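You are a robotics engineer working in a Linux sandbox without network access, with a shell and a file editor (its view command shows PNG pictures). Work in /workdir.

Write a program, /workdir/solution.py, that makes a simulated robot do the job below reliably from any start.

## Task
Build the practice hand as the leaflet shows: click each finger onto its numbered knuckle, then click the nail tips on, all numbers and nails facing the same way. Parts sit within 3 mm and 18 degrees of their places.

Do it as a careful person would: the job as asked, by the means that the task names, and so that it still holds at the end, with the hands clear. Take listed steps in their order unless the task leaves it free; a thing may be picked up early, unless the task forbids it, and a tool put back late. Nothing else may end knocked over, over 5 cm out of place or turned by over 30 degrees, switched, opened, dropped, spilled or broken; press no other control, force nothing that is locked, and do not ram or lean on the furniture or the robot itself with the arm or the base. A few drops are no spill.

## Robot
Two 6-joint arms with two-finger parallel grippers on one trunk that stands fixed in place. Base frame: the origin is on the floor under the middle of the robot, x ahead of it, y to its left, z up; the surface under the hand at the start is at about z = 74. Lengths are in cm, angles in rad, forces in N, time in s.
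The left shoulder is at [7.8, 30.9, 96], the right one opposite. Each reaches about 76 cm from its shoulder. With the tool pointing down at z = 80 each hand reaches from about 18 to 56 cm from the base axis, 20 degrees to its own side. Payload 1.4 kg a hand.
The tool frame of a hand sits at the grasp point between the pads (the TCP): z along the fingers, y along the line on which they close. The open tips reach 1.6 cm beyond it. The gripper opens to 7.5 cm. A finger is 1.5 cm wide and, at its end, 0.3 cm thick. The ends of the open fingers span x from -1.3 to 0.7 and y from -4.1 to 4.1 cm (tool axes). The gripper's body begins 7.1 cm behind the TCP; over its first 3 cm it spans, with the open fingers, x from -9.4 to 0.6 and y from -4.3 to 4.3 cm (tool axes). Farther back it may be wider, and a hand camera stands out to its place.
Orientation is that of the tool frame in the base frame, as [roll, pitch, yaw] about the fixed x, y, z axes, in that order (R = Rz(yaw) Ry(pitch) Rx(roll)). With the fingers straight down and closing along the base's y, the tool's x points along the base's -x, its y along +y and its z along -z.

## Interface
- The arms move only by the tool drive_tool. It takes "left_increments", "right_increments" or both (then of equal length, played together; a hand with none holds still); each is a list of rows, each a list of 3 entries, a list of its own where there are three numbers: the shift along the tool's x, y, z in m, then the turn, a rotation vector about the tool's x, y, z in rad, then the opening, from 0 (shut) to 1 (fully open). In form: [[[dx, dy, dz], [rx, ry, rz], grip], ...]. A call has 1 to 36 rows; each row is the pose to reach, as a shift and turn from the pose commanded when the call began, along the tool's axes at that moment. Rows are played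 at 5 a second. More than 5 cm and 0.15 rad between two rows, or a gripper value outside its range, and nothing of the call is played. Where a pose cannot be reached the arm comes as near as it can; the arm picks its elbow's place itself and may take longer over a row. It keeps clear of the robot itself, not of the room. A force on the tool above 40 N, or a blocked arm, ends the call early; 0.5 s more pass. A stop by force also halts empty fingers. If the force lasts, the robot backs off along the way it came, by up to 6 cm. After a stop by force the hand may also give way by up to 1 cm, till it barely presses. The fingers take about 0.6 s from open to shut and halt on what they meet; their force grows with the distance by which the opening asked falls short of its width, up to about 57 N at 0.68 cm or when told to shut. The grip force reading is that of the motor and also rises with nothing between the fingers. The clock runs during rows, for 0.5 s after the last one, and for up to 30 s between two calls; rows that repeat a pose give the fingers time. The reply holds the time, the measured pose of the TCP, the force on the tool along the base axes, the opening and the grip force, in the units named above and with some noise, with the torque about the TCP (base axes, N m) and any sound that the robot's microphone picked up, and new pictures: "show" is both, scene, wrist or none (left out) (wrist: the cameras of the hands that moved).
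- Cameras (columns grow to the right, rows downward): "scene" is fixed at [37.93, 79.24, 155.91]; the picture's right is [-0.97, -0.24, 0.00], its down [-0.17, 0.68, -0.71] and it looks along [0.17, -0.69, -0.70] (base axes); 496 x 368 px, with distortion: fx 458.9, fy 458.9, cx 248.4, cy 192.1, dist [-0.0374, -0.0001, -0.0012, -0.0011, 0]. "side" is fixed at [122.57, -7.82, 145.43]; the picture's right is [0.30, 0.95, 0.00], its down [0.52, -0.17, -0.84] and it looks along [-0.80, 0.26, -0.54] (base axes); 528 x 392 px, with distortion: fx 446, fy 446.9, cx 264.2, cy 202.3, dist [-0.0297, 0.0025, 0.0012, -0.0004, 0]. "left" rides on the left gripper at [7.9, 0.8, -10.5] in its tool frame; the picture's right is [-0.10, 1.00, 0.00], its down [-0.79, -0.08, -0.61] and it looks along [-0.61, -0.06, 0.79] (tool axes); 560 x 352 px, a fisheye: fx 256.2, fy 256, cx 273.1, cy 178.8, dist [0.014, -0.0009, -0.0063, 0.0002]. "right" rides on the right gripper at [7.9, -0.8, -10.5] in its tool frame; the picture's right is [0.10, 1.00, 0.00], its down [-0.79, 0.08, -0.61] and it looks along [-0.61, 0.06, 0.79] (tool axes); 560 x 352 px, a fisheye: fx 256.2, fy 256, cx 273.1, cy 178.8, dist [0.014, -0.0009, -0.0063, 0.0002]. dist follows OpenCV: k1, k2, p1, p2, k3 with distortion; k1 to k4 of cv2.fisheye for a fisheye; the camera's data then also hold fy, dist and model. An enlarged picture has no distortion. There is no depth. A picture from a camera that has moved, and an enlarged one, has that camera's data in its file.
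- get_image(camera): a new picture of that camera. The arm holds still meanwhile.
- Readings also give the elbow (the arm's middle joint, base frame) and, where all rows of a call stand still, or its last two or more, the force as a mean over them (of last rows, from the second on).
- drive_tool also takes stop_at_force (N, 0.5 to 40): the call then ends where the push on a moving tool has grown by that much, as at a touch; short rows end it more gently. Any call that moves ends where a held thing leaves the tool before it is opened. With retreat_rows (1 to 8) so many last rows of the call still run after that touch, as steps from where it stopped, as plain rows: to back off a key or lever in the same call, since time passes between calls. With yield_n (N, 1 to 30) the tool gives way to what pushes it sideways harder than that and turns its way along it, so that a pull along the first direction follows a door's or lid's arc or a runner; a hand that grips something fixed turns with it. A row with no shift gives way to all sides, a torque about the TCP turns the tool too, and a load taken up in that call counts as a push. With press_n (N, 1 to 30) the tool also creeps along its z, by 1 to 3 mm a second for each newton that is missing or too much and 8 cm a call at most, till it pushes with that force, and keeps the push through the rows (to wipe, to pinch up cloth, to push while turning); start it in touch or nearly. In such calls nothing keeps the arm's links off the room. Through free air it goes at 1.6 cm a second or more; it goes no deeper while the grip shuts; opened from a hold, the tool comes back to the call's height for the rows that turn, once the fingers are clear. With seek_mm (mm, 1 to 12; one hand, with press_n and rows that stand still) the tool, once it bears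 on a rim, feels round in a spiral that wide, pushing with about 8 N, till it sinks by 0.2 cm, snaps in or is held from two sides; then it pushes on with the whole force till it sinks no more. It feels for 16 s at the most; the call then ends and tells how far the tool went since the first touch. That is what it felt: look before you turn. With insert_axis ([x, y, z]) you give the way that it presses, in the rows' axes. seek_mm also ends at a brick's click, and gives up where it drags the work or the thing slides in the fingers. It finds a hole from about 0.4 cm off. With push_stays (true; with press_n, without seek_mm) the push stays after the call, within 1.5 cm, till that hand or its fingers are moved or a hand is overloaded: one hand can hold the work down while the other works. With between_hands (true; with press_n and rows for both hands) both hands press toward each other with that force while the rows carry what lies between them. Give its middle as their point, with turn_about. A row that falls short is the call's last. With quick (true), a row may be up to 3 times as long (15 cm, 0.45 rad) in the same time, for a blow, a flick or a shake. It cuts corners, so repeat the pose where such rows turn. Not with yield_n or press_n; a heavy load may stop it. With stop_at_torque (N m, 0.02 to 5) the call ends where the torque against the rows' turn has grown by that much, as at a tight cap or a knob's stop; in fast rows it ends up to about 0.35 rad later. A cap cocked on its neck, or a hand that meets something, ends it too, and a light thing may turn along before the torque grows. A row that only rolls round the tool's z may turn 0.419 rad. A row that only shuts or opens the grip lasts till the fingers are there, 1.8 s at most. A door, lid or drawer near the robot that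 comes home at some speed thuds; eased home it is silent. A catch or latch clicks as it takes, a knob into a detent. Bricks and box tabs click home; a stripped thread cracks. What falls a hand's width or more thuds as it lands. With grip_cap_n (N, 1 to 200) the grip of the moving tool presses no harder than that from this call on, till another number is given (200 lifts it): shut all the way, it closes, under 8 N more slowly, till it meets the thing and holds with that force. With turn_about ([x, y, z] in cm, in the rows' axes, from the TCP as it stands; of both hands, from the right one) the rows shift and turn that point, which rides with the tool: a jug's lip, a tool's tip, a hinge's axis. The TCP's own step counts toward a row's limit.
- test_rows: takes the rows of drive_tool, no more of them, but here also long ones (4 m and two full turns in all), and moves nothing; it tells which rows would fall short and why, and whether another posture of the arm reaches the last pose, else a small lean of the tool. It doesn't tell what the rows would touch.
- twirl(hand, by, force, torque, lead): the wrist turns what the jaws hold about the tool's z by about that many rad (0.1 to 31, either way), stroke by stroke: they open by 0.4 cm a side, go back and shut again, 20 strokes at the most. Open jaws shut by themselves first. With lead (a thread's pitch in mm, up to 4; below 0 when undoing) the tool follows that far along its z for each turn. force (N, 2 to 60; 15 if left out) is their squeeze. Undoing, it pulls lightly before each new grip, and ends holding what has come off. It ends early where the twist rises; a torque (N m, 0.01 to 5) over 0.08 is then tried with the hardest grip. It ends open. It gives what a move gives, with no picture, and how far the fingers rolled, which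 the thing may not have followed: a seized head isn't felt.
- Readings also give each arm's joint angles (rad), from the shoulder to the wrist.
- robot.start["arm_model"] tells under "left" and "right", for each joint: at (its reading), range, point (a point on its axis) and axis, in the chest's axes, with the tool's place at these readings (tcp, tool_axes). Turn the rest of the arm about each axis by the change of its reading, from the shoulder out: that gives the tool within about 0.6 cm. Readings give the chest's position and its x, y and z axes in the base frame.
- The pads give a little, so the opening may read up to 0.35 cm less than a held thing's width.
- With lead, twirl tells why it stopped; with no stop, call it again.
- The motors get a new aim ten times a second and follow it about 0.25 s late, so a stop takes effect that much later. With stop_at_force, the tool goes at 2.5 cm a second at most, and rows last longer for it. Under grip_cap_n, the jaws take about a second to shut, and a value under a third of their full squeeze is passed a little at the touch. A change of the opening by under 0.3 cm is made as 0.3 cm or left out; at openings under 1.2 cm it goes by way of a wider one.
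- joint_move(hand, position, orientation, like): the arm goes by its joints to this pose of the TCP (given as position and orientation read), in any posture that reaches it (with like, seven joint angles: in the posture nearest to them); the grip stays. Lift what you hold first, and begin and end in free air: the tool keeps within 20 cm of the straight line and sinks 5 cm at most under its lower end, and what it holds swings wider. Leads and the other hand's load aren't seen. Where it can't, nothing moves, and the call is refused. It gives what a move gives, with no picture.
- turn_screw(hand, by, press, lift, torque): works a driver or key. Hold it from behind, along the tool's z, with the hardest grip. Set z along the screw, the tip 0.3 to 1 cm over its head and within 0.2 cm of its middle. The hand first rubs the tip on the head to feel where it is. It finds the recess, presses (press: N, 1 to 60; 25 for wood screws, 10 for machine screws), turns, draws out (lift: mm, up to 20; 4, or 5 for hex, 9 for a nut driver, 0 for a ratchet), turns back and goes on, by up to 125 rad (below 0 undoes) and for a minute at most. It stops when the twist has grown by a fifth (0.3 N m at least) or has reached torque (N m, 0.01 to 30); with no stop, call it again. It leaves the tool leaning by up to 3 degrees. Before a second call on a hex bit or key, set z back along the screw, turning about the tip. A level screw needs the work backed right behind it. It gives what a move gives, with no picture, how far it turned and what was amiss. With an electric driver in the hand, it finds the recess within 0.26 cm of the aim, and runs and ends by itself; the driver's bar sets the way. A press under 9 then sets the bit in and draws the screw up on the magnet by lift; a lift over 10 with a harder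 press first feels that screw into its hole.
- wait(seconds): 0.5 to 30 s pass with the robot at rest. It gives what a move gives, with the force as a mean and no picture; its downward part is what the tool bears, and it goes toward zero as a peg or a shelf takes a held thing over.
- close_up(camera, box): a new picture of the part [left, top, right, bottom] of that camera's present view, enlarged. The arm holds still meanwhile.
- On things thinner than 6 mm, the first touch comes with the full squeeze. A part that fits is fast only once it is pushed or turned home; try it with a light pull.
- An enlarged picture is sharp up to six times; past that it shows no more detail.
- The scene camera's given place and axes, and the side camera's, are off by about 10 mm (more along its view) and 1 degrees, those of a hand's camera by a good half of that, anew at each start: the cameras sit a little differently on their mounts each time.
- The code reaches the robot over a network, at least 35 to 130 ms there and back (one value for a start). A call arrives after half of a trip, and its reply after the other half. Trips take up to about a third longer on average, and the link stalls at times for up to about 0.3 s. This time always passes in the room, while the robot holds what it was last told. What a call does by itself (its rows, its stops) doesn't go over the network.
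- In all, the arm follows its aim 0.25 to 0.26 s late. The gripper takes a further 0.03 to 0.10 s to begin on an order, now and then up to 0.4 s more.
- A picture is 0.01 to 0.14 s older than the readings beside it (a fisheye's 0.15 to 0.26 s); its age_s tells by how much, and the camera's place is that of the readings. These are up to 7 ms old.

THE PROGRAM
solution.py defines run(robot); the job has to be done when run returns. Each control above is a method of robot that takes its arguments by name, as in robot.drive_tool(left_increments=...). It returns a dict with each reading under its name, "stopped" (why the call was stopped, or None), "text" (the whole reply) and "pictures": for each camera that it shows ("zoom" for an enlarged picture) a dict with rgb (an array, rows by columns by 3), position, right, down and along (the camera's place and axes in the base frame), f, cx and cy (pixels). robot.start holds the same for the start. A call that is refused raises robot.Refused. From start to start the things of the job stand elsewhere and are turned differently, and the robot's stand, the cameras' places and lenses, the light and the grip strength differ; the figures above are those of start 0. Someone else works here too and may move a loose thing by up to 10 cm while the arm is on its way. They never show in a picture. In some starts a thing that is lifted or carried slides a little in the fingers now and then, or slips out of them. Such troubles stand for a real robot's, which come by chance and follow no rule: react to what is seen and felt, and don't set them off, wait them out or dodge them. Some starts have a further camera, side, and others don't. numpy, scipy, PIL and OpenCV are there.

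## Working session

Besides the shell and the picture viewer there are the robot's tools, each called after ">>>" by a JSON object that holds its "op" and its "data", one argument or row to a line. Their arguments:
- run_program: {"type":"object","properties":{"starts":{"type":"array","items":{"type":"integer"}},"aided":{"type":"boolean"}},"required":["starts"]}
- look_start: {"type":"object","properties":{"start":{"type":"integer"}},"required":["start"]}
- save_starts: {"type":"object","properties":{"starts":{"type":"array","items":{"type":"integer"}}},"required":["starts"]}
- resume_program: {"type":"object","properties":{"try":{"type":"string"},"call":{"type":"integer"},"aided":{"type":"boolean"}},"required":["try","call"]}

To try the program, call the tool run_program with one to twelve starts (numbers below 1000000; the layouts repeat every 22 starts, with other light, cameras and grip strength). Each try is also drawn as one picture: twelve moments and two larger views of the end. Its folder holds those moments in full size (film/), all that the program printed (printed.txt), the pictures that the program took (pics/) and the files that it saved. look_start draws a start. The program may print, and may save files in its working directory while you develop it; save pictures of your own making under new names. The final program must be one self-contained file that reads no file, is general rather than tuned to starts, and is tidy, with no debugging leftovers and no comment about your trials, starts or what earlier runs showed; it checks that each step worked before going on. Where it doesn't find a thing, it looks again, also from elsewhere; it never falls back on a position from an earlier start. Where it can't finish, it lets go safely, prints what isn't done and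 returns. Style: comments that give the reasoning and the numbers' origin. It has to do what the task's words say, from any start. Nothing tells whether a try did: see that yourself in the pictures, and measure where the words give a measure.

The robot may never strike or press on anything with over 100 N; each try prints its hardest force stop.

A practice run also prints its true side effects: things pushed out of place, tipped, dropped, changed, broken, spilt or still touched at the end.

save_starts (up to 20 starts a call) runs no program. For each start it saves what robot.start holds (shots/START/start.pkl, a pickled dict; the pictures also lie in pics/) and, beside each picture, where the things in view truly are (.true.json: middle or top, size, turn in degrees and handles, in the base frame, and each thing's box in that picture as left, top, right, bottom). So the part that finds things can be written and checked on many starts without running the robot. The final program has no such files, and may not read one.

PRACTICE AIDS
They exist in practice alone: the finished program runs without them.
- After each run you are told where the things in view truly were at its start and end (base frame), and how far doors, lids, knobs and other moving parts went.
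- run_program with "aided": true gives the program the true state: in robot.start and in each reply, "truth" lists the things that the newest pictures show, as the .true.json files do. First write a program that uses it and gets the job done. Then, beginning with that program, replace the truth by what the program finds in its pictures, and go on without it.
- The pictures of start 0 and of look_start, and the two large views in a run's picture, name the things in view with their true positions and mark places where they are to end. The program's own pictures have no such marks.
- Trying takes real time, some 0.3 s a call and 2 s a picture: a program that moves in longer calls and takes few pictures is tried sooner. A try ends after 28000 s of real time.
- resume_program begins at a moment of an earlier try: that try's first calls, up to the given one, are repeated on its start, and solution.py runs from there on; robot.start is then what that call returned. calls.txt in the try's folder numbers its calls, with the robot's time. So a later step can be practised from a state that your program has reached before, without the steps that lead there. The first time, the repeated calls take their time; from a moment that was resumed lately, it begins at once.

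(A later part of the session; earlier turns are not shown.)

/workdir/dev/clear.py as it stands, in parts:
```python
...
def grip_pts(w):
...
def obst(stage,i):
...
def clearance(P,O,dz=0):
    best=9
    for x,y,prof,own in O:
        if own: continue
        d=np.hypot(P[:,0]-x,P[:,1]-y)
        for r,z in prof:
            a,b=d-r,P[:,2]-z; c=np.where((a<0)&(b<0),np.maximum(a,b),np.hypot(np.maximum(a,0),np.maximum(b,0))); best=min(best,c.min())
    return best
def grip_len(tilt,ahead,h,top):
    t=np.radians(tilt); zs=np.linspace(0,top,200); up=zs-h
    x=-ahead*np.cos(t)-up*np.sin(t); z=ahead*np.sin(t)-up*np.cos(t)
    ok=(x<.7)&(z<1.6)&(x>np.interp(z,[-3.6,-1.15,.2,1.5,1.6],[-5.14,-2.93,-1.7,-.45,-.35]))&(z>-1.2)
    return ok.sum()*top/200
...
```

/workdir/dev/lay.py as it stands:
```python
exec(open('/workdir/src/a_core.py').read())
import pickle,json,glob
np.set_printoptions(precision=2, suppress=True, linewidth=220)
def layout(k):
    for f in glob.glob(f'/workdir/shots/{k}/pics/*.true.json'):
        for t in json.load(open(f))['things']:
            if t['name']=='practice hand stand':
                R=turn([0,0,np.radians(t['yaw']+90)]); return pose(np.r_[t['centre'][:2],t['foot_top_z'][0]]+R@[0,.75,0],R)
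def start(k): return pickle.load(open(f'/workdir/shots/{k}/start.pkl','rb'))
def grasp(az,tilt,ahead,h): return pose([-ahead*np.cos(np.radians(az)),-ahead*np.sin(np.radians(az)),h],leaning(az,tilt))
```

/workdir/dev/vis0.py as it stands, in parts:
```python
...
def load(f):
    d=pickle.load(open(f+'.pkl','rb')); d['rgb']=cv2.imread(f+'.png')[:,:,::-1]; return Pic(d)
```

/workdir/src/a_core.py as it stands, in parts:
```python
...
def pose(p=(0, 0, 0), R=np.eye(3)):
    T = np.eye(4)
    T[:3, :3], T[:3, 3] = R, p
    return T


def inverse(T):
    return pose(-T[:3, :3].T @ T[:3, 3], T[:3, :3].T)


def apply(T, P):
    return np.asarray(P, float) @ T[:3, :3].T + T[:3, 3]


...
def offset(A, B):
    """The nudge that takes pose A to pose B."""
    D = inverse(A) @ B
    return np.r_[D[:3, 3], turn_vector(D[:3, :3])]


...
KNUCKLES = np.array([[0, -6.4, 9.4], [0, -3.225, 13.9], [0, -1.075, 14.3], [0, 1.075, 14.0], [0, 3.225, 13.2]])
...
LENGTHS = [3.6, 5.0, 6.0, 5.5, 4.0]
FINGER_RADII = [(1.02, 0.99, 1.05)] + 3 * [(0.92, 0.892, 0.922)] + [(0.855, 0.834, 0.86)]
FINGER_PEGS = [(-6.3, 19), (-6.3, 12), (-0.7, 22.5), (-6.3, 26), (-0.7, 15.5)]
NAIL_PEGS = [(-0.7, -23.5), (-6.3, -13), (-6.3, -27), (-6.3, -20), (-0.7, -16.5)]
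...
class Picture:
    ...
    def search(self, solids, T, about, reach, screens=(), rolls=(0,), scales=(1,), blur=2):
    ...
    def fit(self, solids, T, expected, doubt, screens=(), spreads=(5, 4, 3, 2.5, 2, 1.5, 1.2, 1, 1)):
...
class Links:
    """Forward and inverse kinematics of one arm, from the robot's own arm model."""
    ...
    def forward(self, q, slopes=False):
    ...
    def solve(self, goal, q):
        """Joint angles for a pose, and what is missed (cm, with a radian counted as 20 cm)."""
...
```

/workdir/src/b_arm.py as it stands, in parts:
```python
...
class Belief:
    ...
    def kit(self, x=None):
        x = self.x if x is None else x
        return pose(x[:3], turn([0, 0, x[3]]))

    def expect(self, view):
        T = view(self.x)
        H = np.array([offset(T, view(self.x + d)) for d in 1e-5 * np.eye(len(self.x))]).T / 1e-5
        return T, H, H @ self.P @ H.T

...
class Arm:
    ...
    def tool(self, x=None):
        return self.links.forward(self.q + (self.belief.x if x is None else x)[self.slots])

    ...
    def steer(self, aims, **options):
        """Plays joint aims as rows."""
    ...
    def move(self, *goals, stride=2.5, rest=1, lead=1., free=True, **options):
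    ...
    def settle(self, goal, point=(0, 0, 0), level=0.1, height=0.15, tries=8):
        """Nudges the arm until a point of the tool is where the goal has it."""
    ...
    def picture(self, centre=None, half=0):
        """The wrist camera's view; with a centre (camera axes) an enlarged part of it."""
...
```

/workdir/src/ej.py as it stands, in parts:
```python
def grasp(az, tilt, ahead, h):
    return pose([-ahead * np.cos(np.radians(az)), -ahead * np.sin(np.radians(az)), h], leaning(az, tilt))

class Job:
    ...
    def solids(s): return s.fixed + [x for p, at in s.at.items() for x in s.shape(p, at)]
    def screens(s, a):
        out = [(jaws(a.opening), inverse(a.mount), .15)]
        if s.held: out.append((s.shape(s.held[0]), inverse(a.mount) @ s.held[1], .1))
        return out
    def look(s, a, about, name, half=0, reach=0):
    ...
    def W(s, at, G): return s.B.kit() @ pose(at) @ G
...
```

View /workdir/pics/a.png

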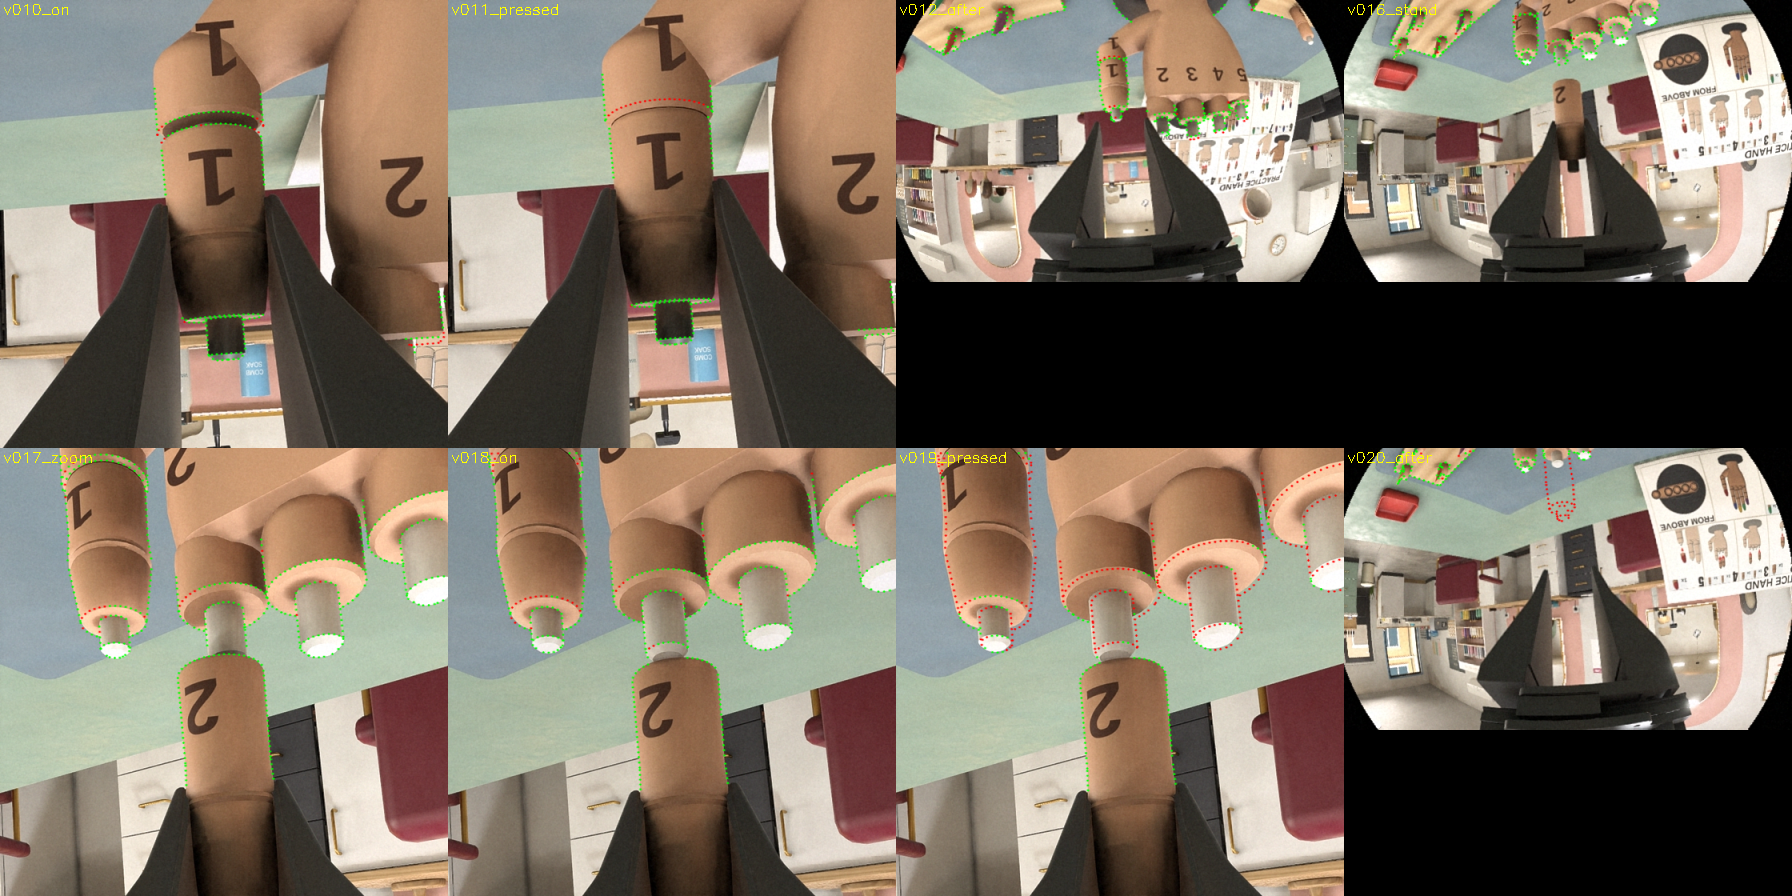

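```bash
cd /workdir && python3 - <<'E'
import pickle,numpy as np
np.set_printoptions(precision=0,suppress=True,linewidth=220)
L=pickle.load(open('runs/010_start3/moves.pkl','rb'))
for side,start,q,dc,end,play,st in L[:70]:
    print('want',((q-start)*1000).round()+0,'err',((end-q)*1000).round()+0,'play0',(play*1000).round()+0,'play1',((play+dc-(end-start))*1000).round()+0)
E
```

```text
want [  467.    59.   757. -1588.   -89.   512.] err [ 6. 10. -1. -3.  8.  9.] play0 [0. 0. 0. 0. 0. 0.] play1 [  1.   8.  11. -13.   2.   1.]
want [ 20.  -8.   4. -12.  57.  31.] err [-3.  4. -5.  5. -6. -3.] play0 [  1.   8.   8. -13.   3.   2.] play1 [  9. -19.  13. -18.  14.  11.]
want [   3.  210.   76. -291.    6.    3.] err [ 1.  6.  7. -5.  2.  5.] play0 [  7. -18.  10. -16.  10.  10.] play1 [  6.  12.   3. -11.   8.   5.]
want [-1. -6. -7.  5. -2. -5.] err [ 0.  1.  6.  5.  1. -2.] play0 [  6.  12.   3. -11.   8.   5.] play1 [  3. -16. -14.   8.  -1.  -6.]
want [ 0. -1. -6. -5. -1.  2.] err [ 0. -5. -4. -1.  1.  0.] play0 [  3. -16. -10.   8.  -1.  -6.] play1 [  2. -11.  -4. -12.  -3.   1.]
want [ 0.  5.  4.  1. -1.  0.] err [ 2.  3.  4. -7.  3.  1.] play0 [  2. -11.  -4. -12.  -3.   1.] play1 [-1. 12.  4.  1. -8. -1.]
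want [  0. -78. -16.  94.   0.   0.] err [ 0. -5. -2.  8. -1. -1.] play0 [-1. 12.  0.  4. -7.  0.] play1 [ -1. -13.  -8.   8.  -6.   1.]
want [ 653.  192. -758.  645.  453.  483.] err [ 1. 17. -9. -5.  3.  3.] play0 [ -1. -13.  -8.   8.  -6.   1.] play1 [  6.   1.  19. -11.   7.   7.]
want [  2.  -4.  47. -55. -10.  12.] err [ 0.  3.  4. -7.  1.  1.] play0 [  5.   2.   8. -11.   5.   5.] play1 [  5. -17.   4.  -6.  -9.   7.]
want [ 0. -3. -4.  7. -1. -1.] err [0. 4. 3. 2. 0. 1.] play0 [  5. -17.   4.  -6.  -9.   7.] play1 [  4. -19. -11.  11.  -9.   1.]
want [ 0. -4. -3. -2.  0. -1.] err [0. 3. 3. 0. 0. 1.] play0 [  4. -18. -10.  11.  -9.   1.] play1 [  4. -18. -11.  -1.  -8.  -2.]
want [ 0. -3. -3.  0.  0. -1.] err [0. 4. 0. 3. 1. 2.] play0 [  4. -18. -10.  -1.  -8.  -2.] play1 [  4. -19.  -9.  -5.  -9.  -5.]
want [ 0. -4.  0. -3. -1. -2.] err [ 0.  3.  0. -4.  1.  1.] play0 [  4. -18.  -9.  -5.  -9.  -5.] play1 [  3. -17.  -8.  -6. -10.  -8.]
want [-3.  2. -9. 15. -5. -2.] err [-3. -1.  8.  0. -4. -3.] play0 [  2. -16. -11.  -5. -11.  -9.] play1 [ -1.  -3. -16.  13.  -4.  -5.]
want [ 3.  1. -8.  0.  4.  3.] err [ 3.  1.  4.  4.  8. -1.] play0 [ -1.  -3. -10.  13.  -4.  -5.] play1 [  2.   1. -12.   9.   0.   6.]
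want [-3. -1. -4. -4. -8.  1.] err [-1.  1. -1. -6.  1. -1.] play0 [  2.   1. -10.   9.   0.   6.] play1 [-2. -2. -7. -7. -9.  7.]
want [ 1. -1.  1.  6. -1.  1.] err [ 0.  1. -1.  0.  2.  0.] play0 [-2. -2. -7. -7. -9.  7.] play1 [ -1.  -6.  -1.  13. -11.   8.]
want [  0.  23.  29. -52.  -2.   0.] err [  0. -11. -19.  21.   6.   0.] play0 [ -1.  -6.  -1.  13. -10.   8.] play1 [ -1.  29.  29. -37. -16.   8.]
want [ -2. -13. -14.  28. -11.   0.] err [-1.  5. -4.  7. -1. -1.] play0 [ -2.   3.   0. -10.  -5.   0.] play1 [ -3. -23.  -6.   9.  -9.   1.]
want [ -6.   1.  -2. -11.   0.  -1.] err [ 1.  1. -4. -5. -4.  0.] play0 [ -5. -16. -10.   8.  -9.   0.] play1 [ -6. -10.  -5.  -8.  -5.  -2.]
want [-1. -1.  4.  5.  4.  0.] err [ 0.  0. -3.  6.  3. -1.] play0 [ -6. -10.  -5.  -8.  -5.  -2.] play1 [ -6. -11.  10.   7.   5.  -1.]
want [ 0.  0.  3. -6. -3.  1.] err [ 0.  1. -4. -3.  3.  1.] play0 [ -6. -11.  10.   7.   5.  -1.] play1 [ -7. -13.  12. -10.  -7.   0.]
want [ 0. -1.  4.  3. -3. -1.] err [ 0. -1.  0. -3.  0.  0.] play0 [ -7. -13.  10. -10.  -7.   0.] play1 [ -6. -12.   8.  10.  -7.  -1.]
want [0. 1. 0. 3. 0. 0.] err [-2.  0. -1.  7. -3. -1.] play0 [ -6. -12.   8.  10.  -7.  -1.] play1 [-4. -7.  7.  5. -3.  0.]
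want [ 2.  0.  1. -7.  3.  1.] err [ 1.  0. -2.  3.  3.  2.] play0 [-4. -7.  7.  5. -3.  0.] play1 [  0.  -8.   9. -15.   1.   0.]
want [ -1.  24.  30. -55.  -3.  -2.] err [  0. -15.  -9.  10.   3.   0.] play0 [  0.  -8.   9. -15.   1.   0.] play1 [ -2.  33.  19. -26.  -8.  -4.]
want [ -1.  -9. -23.  47.  -4.   0.] err [ 2. -3. -4. 11.  1. -1.] play0 [-1.  3.  0. -2. -1.  0.] play1 [ -4. -15.  -6.   5.  -9.   1.]
want [  1.   1.  17. -21.   0.   3.] err [ 0.  0. -7.  2. -3.  2.] play0 [ -4. -15.  -6.   5.  -9.   1.] play1 [ -2. -10.  15. -15.  -5.   4.]
want [ 0.  0.  7. -2.  3. -2.] err [ 1.  0.  5. -5.  1.  1.] play0 [ -2. -10.  10. -15.  -5.   4.] play1 [-2. -8.  3. -9.  3. -3.]
want [-1.  0. -5.  5. -1. -1.] err [-1. -1.  4. -3.  0.  1.] play0 [-2. -8.  3. -9.  3. -3.] play1 [ -1.  -7. -12.  16.  -1.  -5.]
want [ 1.  1. -4.  3.  0. -1.] err [ 1. -1.  7.  5.  0.  0.] play0 [ -1.  -7. -10.  16.  -1.  -5.] play1 [  1.  -1. -15.   8.  -1.  -5.]
want [-1.  1. -7. -5.  0.  0.] err [  2.  -2.   2. -13.   3.  -2.] play0 [  1.  -1. -10.   8.  -1.  -5.] play1 [ -2.   6. -10.   0.  -4.  -4.]
want [-2.  2. -2. 13. -3.  2.] err [ 0. -1.  3. -7.  1. -3.] play0 [ -2.   6. -10.   0.  -4.  -4.] play1 [ -3.  10. -12.  20.  -7.   5.]
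want [ 0.  1. -3.  7. -1.  3.] err [-1. -2.  3.  0. -3. -2.] play0 [ -3.  10. -10.  16.  -7.   5.] play1 [  0.  13. -12.  13.  -4.   9.]
want [ 1.  2. -3.  0.  3.  2.] err [ 1. -1.  1.  1. -1.  1.] play0 [  0.  13. -10.  13.  -4.   9.] play1 [ 0. 15. -9. 11.  7.  7.]
want [ -1.  25.  27. -53.   1.  -1.] err [  0.  -6. -21.  23.   4.   2.] play0 [ 0. 15. -9. 11.  7.  7.] play1 [ -2.  24.  31. -39.   3.  -1.]
want [ -3. -18. -11.  33.  -5.  -3.] err [-1. -5. -3.  3. -1.  1.] play0 [-2.  3.  0. -4. -1.  0.] play1 [ -4. -13.  -7.  13.  -8.  -7.]
want [ -2.   9.   6. -10.  -1.  -3.] err [  0.  -7.  -5. -10.  -5.   0.] play0 [ -4. -13.  -7.  13.  -8.  -7.] play1 [-5. 21. 13. -3. -3. -8.]
want [ 0.  7.  5. 10.  5.  0.] err [ 1.  4. -6. 18.  6.  0.] play0 [-5. 18. 10. -3. -3. -8.] play1 [-6. 10. 14. -5.  2. -7.]
want [ -1.  -4.   6. -18.  -6.   0.] err [-2.  2. -1.  0. -1. -4.] play0 [-6. 10. 10. -5.  2. -7.] play1 [ -4. -17.   9. -13.  -7.  -3.]
want [ 1. -2.  1.  0.  1.  4.] err [ 1.  2.  0. -2. -2.  2.] play0 [ -4. -17.   9. -13.  -7.  -3.] play1 [ -1. -18.   9. -11.   0.   6.]
want [-1. -2.  0.  2.  2. -2.] err [-1.  1.  2. -4.  3.  0.] play0 [ -1. -18.   9. -11.   0.   6.] play1 [ -1. -16.   5.   2.   0.  -1.]
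want [ 1. -1. -2.  4. -3.  0.] err [-1.  0.  4.  9.  1.  1.] play0 [ -1. -16.   5.   2.   0.  -1.] play1 [  2. -16.  -6.   4.  -8.  -2.]
want [ 1.  0. -4. -9. -1. -1.] err [ 1. -1.  3. -3. -2.  0.] play0 [  2. -16.  -6.   4.  -8.  -2.] play1 [  1. -15. -11.  -9.  -6.  -3.]
want [-1.  1. -3.  3.  2.  0.] err [ 0.  1. -2. 12.  1.  1.] play0 [  1. -15. -10.  -9.  -6.  -3.] play1 [-1. -7. -7. -2.  2. -4.]
want [  0.  23.  30. -64.  -1.  -1.] err [ 1.  6. -9.  3.  3.  1.] play0 [-1. -7. -7. -2.  2. -4.] play1 [ -2.  12.  19. -19.  -4.  -7.]
want [ -1. -32. -24.  58.  -3.  -1.] err [ 2.  3. -2. 12.  2.  1.] play0 [ 0.  1. -1.  2.  0.  0.] play1 [ -3. -21.  -8.   4.  -8.  -3.]
want [  2.   4.   0. -15.   0.   2.] err [ 0. -1. -2. -4.  1.  0.] play0 [ -3. -18.  -8.   4.  -8.  -3.] play1 [ 1. 12. -6. -9. -7.  4.]
want [ 0.  1.  2.  4. -1.  0.] err [ 1. -2.  2.  5. -2.  1.] play0 [ 1. 12. -6. -9. -7.  4.] play1 [ 0. 15. -2.  6. -5.  3.]
want [-1.  2. -2. -5.  2. -1.] err [-2. -1.  1. -1. -1.  0.] play0 [ 0. 15. -2.  6. -5.  3.] play1 [  2.  16.  -5. -12.   4.  -2.]
want [ 2.  1. -1.  1.  1.  0.] err [ 1.  1.  1. -2.  2.  0.] play0 [  2.  16.  -5. -12.   4.  -2.] play1 [ 3. 15. -8. -5.  3. -2.]
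want [ -1.  23.  27. -50.  -2.   0.] err [ 1.  2.  0. -4.  2.  1.] play0 [ 3. 15. -8. -5.  3. -2.] play1 [  1.  16.  10. -12.  -4.  -3.]
want [  1. -28. -31.  61.  -2.  -1.] err [ 1. -8.  6.  2.  2. -1.] play0 [ 1.  0.  1. -2.  0. -1.] play1 [  2. -10. -16.  14.  -7.  -2.]
want [ -5.  19. -15.  -2. -10.  -1.] err [ -2. -11.   4.   0.  -4.  -2.] play0 [  0.  -9. -13.  14.  -8.  -3.] play1 [ -3.  25. -12.   0.  -4.  -3.]
want [ 2. 11. -4.  1.  4.  2.] err [ 0.  6. -9.  4.  2.  1.] play0 [ -3.  18. -10.   0.  -4.  -3.] play1 [ 2.  9.  1. -2.  6.  0.]
want [ 0. -6.  9. -4. -2. -1.] err [  2.   4. -10.   3.   2.   1.] play0 [ 2.  9.  1. -2.  6.  0.] play1 [  0. -18.  18. -15.  -2.  -3.]
want [-2. -4. 10. -3. -2. -1.] err [ 0.  4. -4. -5.  3.  0.] play0 [  0. -18.  10. -15.  -2.  -3.] play1 [ -2. -19.  12.  -8.  -8.  -4.]
want [ 0. -4.  4.  5. -3.  0.] err [-3.  2.  5.  1. -5. -4.] play0 [ -2. -18.  10.  -8.  -8.  -4.] play1 [  0. -16.   3.  11.  -3.  -1.]
want [ 3. -2. -5. -1.  5.  4.] err [2. 2. 2. 4. 0. 0.] play0 [  0. -16.   3.  11.  -3.  -1.] play1 [  2. -18. -10.  -1.   8.   8.]
want [-2. -2. -2. -4.  0.  0.] err [-1.  3.  0.  1.  2.  2.] play0 [  2. -18. -10.  -1.   8.   8.] play1 [ -1. -19.  -9. -13.   4.   6.]
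want [ 1. -3.  0. -1. -2. -2.] err [ 1.  1.  2. -2.  1.  1.] play0 [ -1. -18.  -9. -13.   4.   6.] play1 [ -1. -16. -10. -11.  -4.  -2.]
want [ -1.  22.  26. -50.  -1.  -1.] err [  0. -14. -15.  24.   6.  -1.] play0 [ -1. -16. -10. -11.  -4.  -2.] play1 [ -2.  32.  25. -40. -11.  -2.]
want [ -3.  -9. -19.  29.  -7.   1.] err [-2.  2.  6.  9. -1.  1.] play0 [-3.  4. -2. -6. -1.  0.] play1 [ -3. -20. -16.   7.  -9.   0.]
want [  7. -11.  16. -21.   4.   3.] err [ 0.  1. -1. -4. -1. -2.] play0 [ -3. -18. -10.   7.  -9.   0.] play1 [  5. -16.   9.  -9.   8.   7.]
want [ 0. -1.  1.  4.  1.  2.] err [ 0.  1.  1. 10.  2.  3.] play0 [  5. -16.   9.  -9.   8.   7.] play1 [  5. -17.   7.   1.   6.   4.]
want [  0.  -1.  -1. -10.  -2.  -3.] err [2. 1. 0. 0. 2. 0.] play0 [  5. -17.   7.   1.   6.   4.] play1 [  3. -17.   4. -13.  -1.  -5.]
want [ -2.  23.  28. -52.  -2.   0.] err [ -2.   6.  -4. -12.   8.  -6.] play0 [  3. -17.   4. -13.  -1.  -5.] play1 [  1.  12.  14.  -4. -13.   2.]
want [  2. -31. -28.  71. -10.   7.] err [-3. -4.  4.  5. -7. -3.] play0 [ 0.  2. -1.  0. -3.  1.] play1 [  5. -14. -14.  11.  -3.  12.]
want [ -4.   9.  -2. -13.   3.  -2.] err [  1.  -5.   3. -13.  -2.   0.] play0 [  5. -14. -10.  11.  -3.  10.] play1 [ -5.  20. -12.   0.   7.   0.]
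want [-1.  5. -3. 13.  2.  0.] err [-2.  5. -8.  5. -1.  1.] play0 [ -5.  18. -10.   0.   7.   0.] play1 [-3. 10.  0.  8.  8. -1.]
```

```bash
cd /workdir && cat > src/e6.py <<'E'
def run(robot):
    j = Job(robot); a = j.L; G = grasp(-30, 45, .6, 2); a.grip = .6; log = []
    at = np.array([-3., 1, 14.])
    a.move(j.W(at + [0, 0, 9], G), j.W(at, G), rest=2)
    j.look(a, [0, 0, 12], 'h', reach=40)
    a.settle(j.W(at, G), level=.3, height=.3); j.look(a, [0, 0, 12], 'h', reach=20)
    a.steer([a.q] * 2); base = a.aim.copy(); K = j.solids()
    for k, A in enumerate([.018, .032, .026, .045, .035, .035]):
        for f in (-1, -.33, .33, .67, 1, .33, -.33, -.67, -1, .3, 0):
            a.steer([base + np.eye(6)[k] * A * f] * 3)
            if f in (.3, 0): continue
            view = lambda x: inverse(a.tool(x) @ a.mount) @ j.B.kit(x)
            pic = a.picture(); T0, H, S = j.B.expect(view); sc = j.screens(a)
            T = pic.search(K, T0, [0, 0, 12], 12, sc); T, C, q = pic.fit(K, T, T0, S * 9, sc)
            log.append((k, a.aim - base, a.q, offset(T0, T), H[:, a.slots], C, q))
    pickle.dump(log, open('hyst.pkl', 'wb'))
E
cat src/a_core.py src/b_arm.py src/x_dbg.py src/ej.py src/e6.py > solution.py
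```

```text
(no output)
```

>>> {"op": "run_program", "data": {
  "starts": [3,8,5],
  "aided": true
}}

```text
start 3: the program ran to its end; ended at 90 s after 125 calls; force stops 0; side effects: none; picture: runs/011_start3/film.png
truly, at the start (base frame, cm): practice hand stand middle [52.0, 14.2, 82.5], turned -89.0 degrees; practice thumb middle [45.4, 33.8, 78.4], turned -89.0 degrees; red nail tip middle [51.6, -8.6, 78.0], turned -89.0 degrees; practice index finger middle [45.5, 26.8, 79.1], turned -89.0 degrees; blue nail tip middle [45.9, 1.8, 78.0], turned -89.0 degrees; practice middle finger middle [50.9, 37.4, 79.6], turned -89.0 degrees; yellow nail tip middle [46.1, -12.2, 78.0], turned -89.0 degrees; practice ring finger middle [45.2, 40.8, 79.3], turned -89.0 degrees; green nail tip middle [46.0, -5.2, 78.0], turned -89.0 degrees; practice little finger middle [51.0, 30.4, 78.6], turned -89.0 degrees; purple nail tip middle [51.5, -1.6, 78.0], turned -89.0 degrees; nail peg block middle [48.8, -5.1, 75.8], turned -89.0 degrees; scrap tray middle [48.5, -27.5, 75.2], turned -90.0 degrees; finger peg block middle [48.2, 33.9, 76.0], turned -89.0 degrees
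truly, at the end (base frame, cm): practice hand stand middle [52.0, 14.2, 82.5], turned -89.0 degrees; practice thumb middle [45.4, 33.8, 78.4], turned -89.0 degrees; red nail tip middle [51.6, -8.6, 78.0], turned -89.0 degrees; practice index finger middle [45.5, 26.8, 79.1], turned -89.0 degrees; blue nail tip middle [45.9, 1.8, 78.0], turned -89.0 degrees; practice middle finger middle [50.9, 37.4, 79.6], turned -89.0 degrees; yellow nail tip middle [46.1, -12.2, 78.0], turned -89.0 degrees; practice ring finger middle [45.2, 40.8, 79.3], turned -89.0 degrees; green nail tip middle [46.0, -5.2, 78.0], turned -89.0 degrees; practice little finger middle [51.0, 30.4, 78.6], turned -89.0 degrees; purple nail tip middle [51.5, -1.6, 78.0], turned -89.0 degrees; practice hand board middle [57.0, 15.0, 74.4], turned -89.0 degrees; finger peg block middle [48.2, 33.9, 76.0], turned -89.0 degrees; nail peg block middle [48.8, -5.1, 75.8], turned -89.0 degrees; scrap tray middle [48.5, -27.5, 75.2], turned -90.0 degrees; practice hand leaflet middle [85.0, 36.0, 87.3], turned -90.0 degrees
calib 0.7488083911786849
 look h q 0.81 tcp [-3.6   1.76 15.69] corr [-0.13  0.57  0.04] dq [-25.  -4.  -0.  16. -51. -40.]
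 look h q 0.81 tcp [-3.62  1.35 15.61] corr [-0.04 -0.01 -0.07] dq [-25.  -3.   1.  16. -51. -40.]

start 8: the program ran to its end; ended at 95 s after 125 calls; force stops 0; side effects: none; picture: runs/011_start8/film.png
truly, at the start (base frame, cm): practice hand stand middle [52.0, 2.7, 82.5], turned -88.0 degrees; practice thumb middle [45.1, 22.2, 78.4], turned -88.0 degrees; red nail tip middle [52.0, -20.1, 78.0], turned -88.0 degrees; practice index finger middle [45.3, 15.3, 79.1], turned -88.0 degrees; blue nail tip middle [46.1, -9.7, 78.0], turned -88.0 degrees; practice middle finger middle [50.6, 25.9, 79.6], turned -88.0 degrees; yellow nail tip middle [46.5, -23.7, 78.0], turned -88.0 degrees; practice ring finger middle [44.9, 29.2, 79.3], turned -88.0 degrees; green nail tip middle [46.3, -16.7, 78.0], turned -88.0 degrees; practice little finger middle [50.8, 18.9, 78.6], turned -88.0 degrees; purple nail tip middle [51.8, -13.1, 78.0], turned -88.0 degrees; nail peg block middle [49.1, -16.6, 75.8], turned -88.0 degrees; finger peg block middle [47.9, 22.3, 76.0], turned -88.0 degrees; scrap tray middle [48.5, -37.5, 75.2], turned -90.0 degrees; practice hand board middle [57.0, 3.6, 74.4], turned -88.0 degrees
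truly, at the end (base frame, cm): practice hand stand middle [52.0, 2.7, 82.5], turned -88.0 degrees; practice thumb middle [45.1, 22.2, 78.4], turned -88.0 degrees; red nail tip middle [52.0, -20.1, 78.0], turned -88.0 degrees; practice index finger middle [45.3, 15.3, 79.1], turned -88.0 degrees; blue nail tip middle [46.1, -9.7, 78.0], turned -88.0 degrees; practice middle finger middle [50.6, 25.9, 79.6], turned -88.0 degrees; yellow nail tip middle [46.5, -23.7, 78.0], turned -88.0 degrees; practice ring finger middle [44.9, 29.2, 79.3], turned -88.0 degrees; green nail tip middle [46.3, -16.7, 78.0], turned -88.0 degrees; practice little finger middle [50.8, 18.9, 78.6], turned -88.0 degrees; purple nail tip middle [51.8, -13.1, 78.0], turned -88.0 degrees; practice hand board middle [57.0, 3.6, 74.4], turned -88.0 degrees; finger peg block middle [47.9, 22.3, 76.0], turned -88.0 degrees; nail peg block middle [49.1, -16.6, 75.8], turned -88.0 degrees; scrap tray middle [48.5, -37.5, 75.2], turned -90.0 degrees; practice hand leaflet middle [85.2, 27.6, 87.3], turned -89.0 degrees
calib 0.7592934556698249
 look h q 0.83 tcp [-3.78  1.54 15.89] corr [-0.12  0.24 -0.07] dq [ 5. -2. -0. 12. 26. 11.]
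 look h q 0.82 tcp [-3.84  1.1  15.94] corr [-0.15 -0.19 -0.02] dq [10. -1. -0. 13. 27. 11.]

start 5: the program ran to its end; ended at 103 s after 125 calls; force stops 0; side effects: none; picture: runs/011_start5/film.png
truly, at the start (base frame, cm): practice hand stand middle [56.1, 27.3, 82.5], turned -93.0 degrees; practice thumb middle [50.8, 47.3, 78.4], turned -93.0 degrees; red nail tip middle [54.3, 4.6, 78.0], turned -93.0 degrees; practice index finger middle [50.4, 40.3, 79.1], turned -93.0 degrees; blue nail tip middle [49.2, 15.3, 78.0], turned -93.0 degrees; practice middle finger middle [56.5, 50.5, 79.6], turned -93.0 degrees; yellow nail tip middle [48.5, 1.3, 78.0], turned -93.0 degrees; practice ring finger middle [51.1, 54.3, 79.3], turned -93.0 degrees; green nail tip middle [48.9, 8.3, 78.0], turned -93.0 degrees; practice little finger middle [56.2, 43.5, 78.6], turned -93.0 degrees; purple nail tip middle [54.6, 11.6, 78.0], turned -93.0 degrees; nail peg block middle [51.7, 8.2, 75.8], turned -93.0 degrees; scrap tray middle [53.5, -17.5, 75.2], turned -90.0 degrees; finger peg block middle [53.5, 47.1, 76.0], turned -93.0 degrees
truly, at the end (base frame, cm): practice hand stand middle [56.1, 27.3, 82.5], turned -93.0 degrees; practice thumb middle [50.8, 47.3, 78.4], turned -93.0 degrees; red nail tip middle [54.3, 4.6, 78.0], turned -93.0 degrees; practice index finger middle [50.4, 40.3, 79.1], turned -93.0 degrees; blue nail tip middle [49.2, 15.3, 78.0], turned -93.0 degrees; practice middle finger middle [56.5, 50.5, 79.6], turned -93.0 degrees; yellow nail tip middle [48.5, 1.3, 78.0], turned -93.0 degrees; practice ring finger middle [51.1, 54.3, 79.3], turned -93.0 degrees; green nail tip middle [48.9, 8.3, 78.0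], turned -93.0 degrees; practice little finger middle [56.2, 43.5, 78.6], turned -93.0 degrees; purple nail tip middle [54.6, 11.6, 78.0], turned -93.0 degrees; practice hand board middle [61.1, 27.8, 74.4], turned -93.0 degrees; finger peg block middle [53.5, 47.1, 76.0], turned -93.0 degrees; nail peg block middle [51.7, 8.2, 75.8], turned -93.0 degrees; scrap tray middle [53.5, -17.5, 75.2], turned -90.0 degrees; practice hand leaflet middle [90.0, 46.0, 87.3], turned -90.0 degrees
calib 0.7418404544765782
 look h q 0.75 tcp [-3.63  1.25 16.04] corr [-0.23  0.12  0.36] dq [ -3. -12.   1.   8.  14.  46.]
 look h q 0.75 tcp [-3.62  1.23 15.84] corr [-0.04 -0.06 -0.01] dq [ -2. -12.   2.   8.  12.  47.]
```

```bash
cd /workdir; python3 - <<'E'
import pickle,numpy as np,glob
np.set_printoptions(precision=1,suppress=True,linewidth=220,formatter={'float':lambda v:'%6.1f'%v})
for f in sorted(glob.glob('runs/01[1-3]*/hyst.pkl')):
    print(f); L=pickle.load(open(f,'rb'))
    for k in range(6):
        R=[l for l in L if l[0]==k]
        c=np.array([l[1][k] for l in R]); q=np.array([l[2][k] for l in R]); d=[]
        for l in R:
            H=l[4]; Wi=np.linalg.inv(l[5]); e=l[3]-R[0][3]; P=np.eye(6)*1/.0005**2; P[k,k]=0
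            d.append(np.linalg.solve(H.T@Wi@H+P,H.T@Wi@e)[k])
        print(k,'cmd ',c*1000); print('  read',(q-q[0])*1000,' others',np.ptp(np.array([l[2] for l in R]),axis=0)*1000); print('  err ',np.array(d)*1000, '%.2f'%min(l[6] for l in R))
E
```

```text
runs/011_start3/hyst.pkl
0 cmd  [ -18.0   -5.9    5.9   12.1   18.0    5.9   -5.9  -12.1  -18.0]
  read [   0.0    4.0   12.1   17.9   24.2   19.9   10.2    4.1   -1.3]  others [  25.5    1.7    2.3    1.4    1.2    0.8]
  err  [   0.0   -4.4   -6.5   -6.1   -6.5   -1.9    0.1   -0.4   -0.5] 0.82
1 cmd  [ -32.0  -10.6   10.6   21.4   32.0   10.6  -10.6  -21.4  -32.0]
  read [   0.0    0.8   16.3   27.6   36.8   35.7   24.0    6.6    0.2]  others [   1.8   36.8    4.7    2.4    1.2    0.5]
  err  [   0.0   -1.2   -1.8   -1.8   -1.6   -0.4   -0.1   -0.2   -0.3] 0.81
2 cmd  [ -26.0   -8.6    8.6   17.4   26.0    8.6   -8.6  -17.4  -26.0]
  read [   0.0    6.1   19.4   26.6   34.1   33.5   28.9   15.6   12.6]  others [   1.6    1.9   34.1    4.2    1.0    0.6]
  err  [   0.0   -0.0   -0.3   -0.8   -1.0   -0.4    0.2    0.2    0.2] 0.80
3 cmd  [ -45.0  -14.9   14.9   30.1   45.0   14.9  -14.9  -30.1  -45.0]
  read [   0.0    7.8   37.2   50.8   63.0   52.9   30.8   19.2   -2.2]  others [   2.7    1.4    3.3   65.2    1.9    0.5]
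  err  [   0.0   -1.3   -1.9   -1.9   -1.7   -1.6   -0.3   -0.3   -0.0] 0.81
4 cmd  [ -35.0  -11.5   11.5   23.4   35.0   11.5  -11.5  -23.4  -35.0]
  read [   0.0   11.3   34.2   41.7   62.3   47.0   29.9   11.8    5.8]  others [   2.2    2.4    3.2    1.9   62.3    1.3]
  err  [   0.0   -3.2   -2.8   -3.7   -1.3   -0.4    1.3   -0.2    1.3] 0.82
5 cmd  [ -35.0  -11.5   11.6   23.4   35.0   11.6  -11.5  -23.5  -35.0]
  read [   0.0    8.7   30.6   40.7   58.6   47.6   24.7   13.7    2.9]  others [   1.7    1.0    3.0    2.6    1.7   58.6]
  err  [   0.0   -2.4   -2.4   -2.3   -2.0   -0.8   -0.5    0.1   -0.4] 0.81
runs/011_start5/hyst.pkl
0 cmd  [ -18.0   -5.9    5.9   12.1   18.0    5.9   -5.9  -12.1  -18.0]
  read [   0.0    5.0   15.1   20.2   28.3   22.8   15.1    7.0    2.8]  others [  28.3    1.6    1.9    5.6    0.8    2.2]
  err  [   0.0   -5.2   -6.0   -6.0   -5.5    0.0    0.4    0.0   -0.1] 0.75
1 cmd  [ -32.0  -10.6   10.6   21.4   32.0   10.6  -10.6  -21.4  -32.0]
  read [   0.0    0.6   11.9   27.6   36.6   35.3   25.7   15.4    7.6]  others [   2.0   36.6    4.6    8.0    0.9    1.1]
  err  [   0.0   -1.2   -2.1   -1.6   -1.2   -0.1   -0.2   -0.5    0.1] 0.74
2 cmd  [ -26.0   -8.6    8.6   17.4   26.0    8.6   -8.6  -17.4  -26.0]
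  read [   0.0    0.5    5.0   22.4   34.6   22.9   10.0    2.5   -8.3]  others [   3.5    2.0   42.9    6.9    1.0    0.9]
  err  [   0.0   -0.5   -1.2   -1.1   -0.9    2.1   -0.8   -0.8   -0.5] 0.75
3 cmd  [ -45.0  -14.8   14.8   30.2   45.0   14.8  -14.8  -30.2  -45.0]
  read [   0.0    7.4   39.5   66.2   75.3   61.5   32.4   20.7   -2.1]  others [   2.4    1.6    5.5   77.4    1.0    1.3]
  err  [   0.0    1.3    0.3   -0.8   -0.1    0.3    0.8    1.8    1.2] 0.75
4 cmd  [ -35.0  -11.5   11.5   23.4   35.0   11.5  -11.5  -23.4  -35.0]
  read [   0.0    9.3   30.6   36.6   51.1   45.6   23.1   15.4    4.6]  others [   2.6    1.4    1.6   12.5   51.1    1.5]
  err  [   0.0    0.1   -1.3   -1.4   -0.5    2.4    1.1    3.0    3.2] 0.74
5 cmd  [ -35.0  -11.5   11.5   23.4   35.0   11.5  -11.5  -23.4  -35.0]
  read [   0.0    9.8   23.8   37.9   47.1   41.5   23.9    7.9   -6.8]  others [   2.2    1.3    2.0    2.9    2.2   53.9]
  err  [   0.0   -1.0   -1.2   -1.9   -2.0   -0.1    0.5    0.6    0.6] 0.74
runs/011_start8/hyst.pkl
0 cmd  [ -18.0   -5.9    5.9   12.1   18.0    5.9   -5.9  -12.1  -18.0]
  read [   0.0    5.7   13.3   19.7   23.1   18.1    8.7    2.7   -2.2]  others [  25.3    1.5    2.7    1.3    1.9    0.7]
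  err  [   0.0   -5.2   -5.7   -5.8   -6.0   -0.8   -0.6   -0.0   -0.2] 0.82
1 cmd  [ -32.0  -10.6   10.6   21.4   32.0   10.6  -10.6  -21.4  -32.0]
  read [   0.0    1.2    9.9   23.4   32.8   31.3   23.0   12.8    0.8]  others [   2.1   32.8    3.4    2.4    3.4    1.1]
  err  [   0.0   -1.1   -1.6   -1.7   -1.3   -0.1    0.4    0.3   -0.2] 0.82
2 cmd  [ -26.0   -8.6    8.6   17.4   26.0    8.6   -8.6  -17.4  -26.0]
  read [   0.0    0.5   10.9   18.4   25.5   25.9   15.9    5.8  -10.5]  others [   2.6    2.3   36.4    4.1    3.7    1.2]
  err  [   0.0   -0.2   -0.4   -0.6   -1.1   -0.5   -0.0    0.3   -0.1] 0.81
3 cmd  [ -45.0  -14.9   14.9   30.2   45.0   14.9  -14.9  -30.1  -45.0]
  read [   0.0    6.5   30.9   44.4   60.1   55.0   24.7    9.3  -11.7]  others [   2.7    1.3    4.3   71.8    1.2    0.8]
  err  [   0.0   -0.2   -0.9   -1.0   -1.0   -1.1   -0.1    0.5    0.6] 0.82
4 cmd  [ -35.0  -11.5   11.5   23.4   35.0   11.5  -11.5  -23.4  -35.0]
  read [   0.0   17.5   39.4   46.8   63.3   47.9   27.8   14.9    6.1]  others [   1.5    1.3    4.5    2.2   63.3    1.2]
  err  [   0.0   -1.4   -2.2   -2.4   -2.3   -0.4    0.5   -0.1    0.1] 0.82
5 cmd  [ -35.0  -11.6   11.5   23.5   35.0   11.5  -11.6  -23.5  -35.0]
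  read [   0.0    7.6   31.5   44.8   53.0   44.8   26.7    9.5    3.8]  others [   1.8    1.8    3.0    2.5    0.7   53.0]
  err  [   0.0   -1.2   -2.0   -1.9   -1.9   -0.0    0.8    1.1    0.5] 0.82
```

```bash
cd /workdir && cat > dev/clear2.py <<'E'
__name__='x'
exec(open('/workdir/dev/clear.py').read()); exec(open('/workdir/dev/lay.py').read())
LY=[layout(k) for k in range(22)]; order=np.argsort([T[1,3] for T in LY])
s=start(0); K={h:Links(s['arm_model'][h],s['chest position']) for h in('left','right')}
def margin(h,T,F=0):
    k=K[h]; q,e=k.solve(T,k.home)
    if e>.05: return -1
    if F: q=q+k.forward(q,True)[1][2]*-F/100/[80,80,80,10,10,10]
    return min((q-k.limits[:,0]).min(),(k.limits[:,1]-q).min(),q[2]-.3)
def show(st,i,side,az,tilt,ahead,h):
    O=obst(st,i); dst=KNUCKLES[i]+[0,0,LENGTHS[i]*(st=='n')]; top=LENGTHS[i] if st=='f' else 1.6; src=np.r_[(FINGER_PEGS if st=='f' else NAIL_PEGS)[i],1.4]
    G=grasp(az,tilt,ahead,h); w=2*(FINGER_RADII[i][0] if st=='f' else .82); up=1.5 if st=='f' else 1.1
    c0=clearance(apply(pose(dst)@G,grip_pts(w-.1)),O); c1=clearance(apply(pose(dst)@G,grip_pts(w+.3)),O)
    P=grip_pts(w-.1); c2=min(clearance(apply(pose(dst+[-x,0,up])@G,P),O) for x in(0,.4,.8,1.2))
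    tips=apply(G,grip_pts(w)); u=np.array([np.cos(np.radians(az)),np.sin(np.radians(az)),0]); lo=tips[tips[:,2]<top]
    c=''
    for k in order:
        a=margin(side,LY[k]@pose(src)@G); b=min(margin(side,LY[k]@pose(dst+[0,0,5])@G),margin(side,LY[k]@pose(dst)@G)); f=margin(side,LY[k]@pose(dst)@G,30)
        c+='p' if a<=.04 else 's' if b<=.04 else 'f' if f<0 else '#'
    print(f'{st}{i} {side:5s} az{az:4d} t{tilt} a{ahead:.1f} h{h:.1f}  shut {c0:5.2f} open {c1:5.2f} path {c2:5.2f} grip {grip_len(tilt,ahead,h,top):.2f} low {tips[:,2].min():.2f} far {(lo@u).max():.2f} ',c)
import sys
for l in sys.stdin:
    if l.strip(): a=l.split(); show(a[0][0],int(a[0][1]),a[1],int(a[2]),int(a[3]),float(a[4]),float(a[5]))
E
python3 dev/clear2.py <<'E'
f0 left 0 45 .7 3.0
f0 left 10 45 .7 2.8
f0 left 10 40 .7 2.8
f1 left -20 45 .6 3.6
f1 left -20 40 .6 3.6
f4 left -45 45 .7 3.0
f4 left -45 40 .7 3.0
f2 left -45 42 .9 4.5
f2 left -50 42 .9 4.5
f2 left -55 42 .9 4.5
f2 left -60 42 .9 4.5
f2 left -60 42 .8 4.0
f2 left -45 42 .9 5.4
f3 left -60 45 .9 5.1
f3 left -60 45 .9 4.9
f3 left -66 45 .9 4.9
f3 left -66 42 .9 4.9
f3 left -55 45 .9 5.1
f3 left -52 45 .9 5.1
n0 left 5 48 .9 1.9
n0 left 0 50 .9 1.9
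n0 right 35 48 .9 1.9
n0 right 25 50 .9 1.9
n1 right 55 50 .9 1.9
n1 right 60 54 .9 1.9
n1 left -60 35 .3 2.1
n1 left -68 35 .3 2.1
n1 left -68 35 .4 2.1
n1 left -68 38 .4 2.1
n1 left -72 38 .4 2.1
n1 left -60 32 .3 2.1
n1 left -65 32 .3 2.1
n4 left -60 45 .9 1.9
n4 left -55 45 .9 1.9
n2 left -55 48 .9 1.9
n2 left -60 48 .9 1.9
n3 left -60 48 .9 1.9
n3 left -66 48 .9 1.9
n3 left -70 48 .9 1.9
E
```

```text
f0 left  az   0 t45 a0.7 h3.0  shut  0.71 open  0.51 path  0.79 grip 2.16 low 1.37 far 0.68  ######################
f0 left  az  10 t45 a0.7 h2.8  shut  0.73 open  0.54 path  0.81 grip 2.36 low 1.17 far 0.68  ######################
f0 left  az  10 t40 a0.7 h2.8  shut  0.68 open  0.49 path  0.80 grip 2.30 low 1.12 far 0.72  ######################
f1 left  az -20 t45 a0.6 h3.6  shut  0.80 open  0.69 path  1.99 grip 2.98 low 1.97 far 0.78  ######################
f1 left  az -20 t40 a0.6 h3.6  shut  0.71 open  0.59 path  1.93 grip 2.98 low 1.92 far 0.85  ######################
f4 left  az -45 t45 a0.7 h3.0  shut  0.57 open  0.48 path  1.49 grip 2.56 low 1.37 far 0.68  ######################
f4 left  az -45 t40 a0.7 h3.0  shut  0.62 open  0.54 path  1.52 grip 2.50 low 1.32 far 0.73  ######################
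f2 left  az -45 t42 a0.9 h4.5  shut  0.27 open  0.22 path  0.56 grip 2.85 low 2.84 far 0.50  ######################
f2 left  az -50 t42 a0.9 h4.5  shut  0.36 open  0.34 path  0.61 grip 2.85 low 2.84 far 0.50  ######################
f2 left  az -55 t42 a0.9 h4.5  shut  0.45 open  0.45 path  0.67 grip 2.85 low 2.84 far 0.50  #####################p
f2 left  az -60 t42 a0.9 h4.5  shut  0.55 open  0.55 path  0.74 grip 2.85 low 2.84 far 0.50  #####################p
f2 left  az -60 t42 a0.8 h4.0  shut  0.43 open  0.43 path  0.49 grip 3.42 low 2.34 far 0.60  #####################p
f2 left  az -45 t42 a0.9 h5.4  shut  0.32 open  0.26 path  0.98 grip 1.95 low 3.74 far 0.48  ######################
f3 left  az -60 t45 a0.9 h5.1  shut  0.50 open  0.50 path  0.54 grip 1.76 low 3.47 far 0.48  #####################p
f3 left  az -60 t45 a0.9 h4.9  shut  0.36 open  0.36 path  0.54 grip 1.98 low 3.27 far 0.48  #####################p
f3 left  az -66 t45 a0.9 h4.9  shut  0.44 open  0.46 path  0.65 grip 1.98 low 3.27 far 0.48  #####################p
f3 left  az -66 t42 a0.9 h4.9  shut  0.43 open  0.45 path  0.66 grip 1.95 low 3.24 far 0.48  #####################p
f3 left  az -55 t45 a0.9 h5.1  shut  0.41 open  0.40 path  0.45 grip 1.76 low 3.47 far 0.48  ######################
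f3 left  az -52 t45 a0.9 h5.1  shut  0.35 open  0.34 path  0.39 grip 1.76 low 3.47 far 0.48  ######################
n0 left  az   5 t48 a0.9 h1.9  shut  0.83 open  0.64 path  1.01 grip 1.09 low 0.31 far 0.52  ppp##p################
n0 left  az   0 t50 a0.9 h1.9  shut  0.84 open  0.64 path  0.94 grip 1.11 low 0.34 far 0.55  ppp###################
n0 right az  35 t48 a0.9 h1.9  shut  1.10 open  0.95 path  1.12 grip 1.09 low 0.31 far 0.52  #####################s
n0 right az  25 t50 a0.9 h1.9  shut  1.07 open  0.90 path  1.08 grip 1.11 low 0.34 far 0.55  #####################s
n1 right az  55 t50 a0.9 h1.9  shut  0.40 open  0.37 path  0.85 grip 1.11 low 0.34 far 0.55  ##############s###ssss
n1 right az  60 t54 a0.9 h1.9  shut  0.42 open  0.42 path  0.90 grip 1.18 low 0.39 far 0.60  ####################ss
n1 left  az -60 t35 a0.3 h2.1  shut  0.23 open  0.23 path  0.65 grip 1.14 low 0.39 far 1.00  ######################
n1 left  az -68 t35 a0.3 h2.1  shut  0.34 open  0.38 path  0.75 grip 1.14 low 0.39 far 1.00  s####################s
n1 left  az -68 t35 a0.4 h2.1  shut  0.26 open  0.29 path  0.67 grip 1.17 low 0.39 far 0.90  s####################s
n1 left  az -68 t38 a0.4 h2.1  shut  0.21 open  0.26 path  0.68 grip 1.14 low 0.41 far 0.91  #####################s
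n1 left  az -72 t38 a0.4 h2.1  shut  0.28 open  0.35 path  0.74 grip 1.14 low 0.41 far 0.91  #####################s
n1 left  az -60 t32 a0.3 h2.1  shut  0.27 open  0.27 path  0.64 grip 1.20 low 0.37 far 0.97  ss###################s
n1 left  az -65 t32 a0.3 h2.1  shut  0.34 open  0.35 path  0.69 grip 1.20 low 0.37 far 0.97  ss###################s
n4 left  az -60 t45 a0.9 h1.9  shut  0.50 open  0.50 path  0.54 grip 1.06 low 0.27 far 0.48  ######################
n4 left  az -55 t45 a0.9 h1.9  shut  0.42 open  0.40 path  0.46 grip 1.06 low 0.27 far 0.48  ######################
n2 left  az -55 t48 a0.9 h1.9  shut  0.45 open  0.34 path  0.60 grip 1.09 low 0.31 far 0.52  ######################
n2 left  az -60 t48 a0.9 h1.9  shut  0.50 open  0.42 path  0.64 grip 1.09 low 0.31 far 0.52  ######################
n3 left  az -60 t48 a0.9 h1.9  shut  0.40 open  0.42 path  0.50 grip 1.09 low 0.31 far 0.52  ######################
n3 left  az -66 t48 a0.9 h1.9  shut  0.54 open  0.54 path  0.57 grip 1.09 low 0.31 far 0.52  #####################s
n3 left  az -70 t48 a0.9 h1.9  shut  0.63 open  0.62 path  0.63 grip 1.09 low 0.31 far 0.52  #####################s
```

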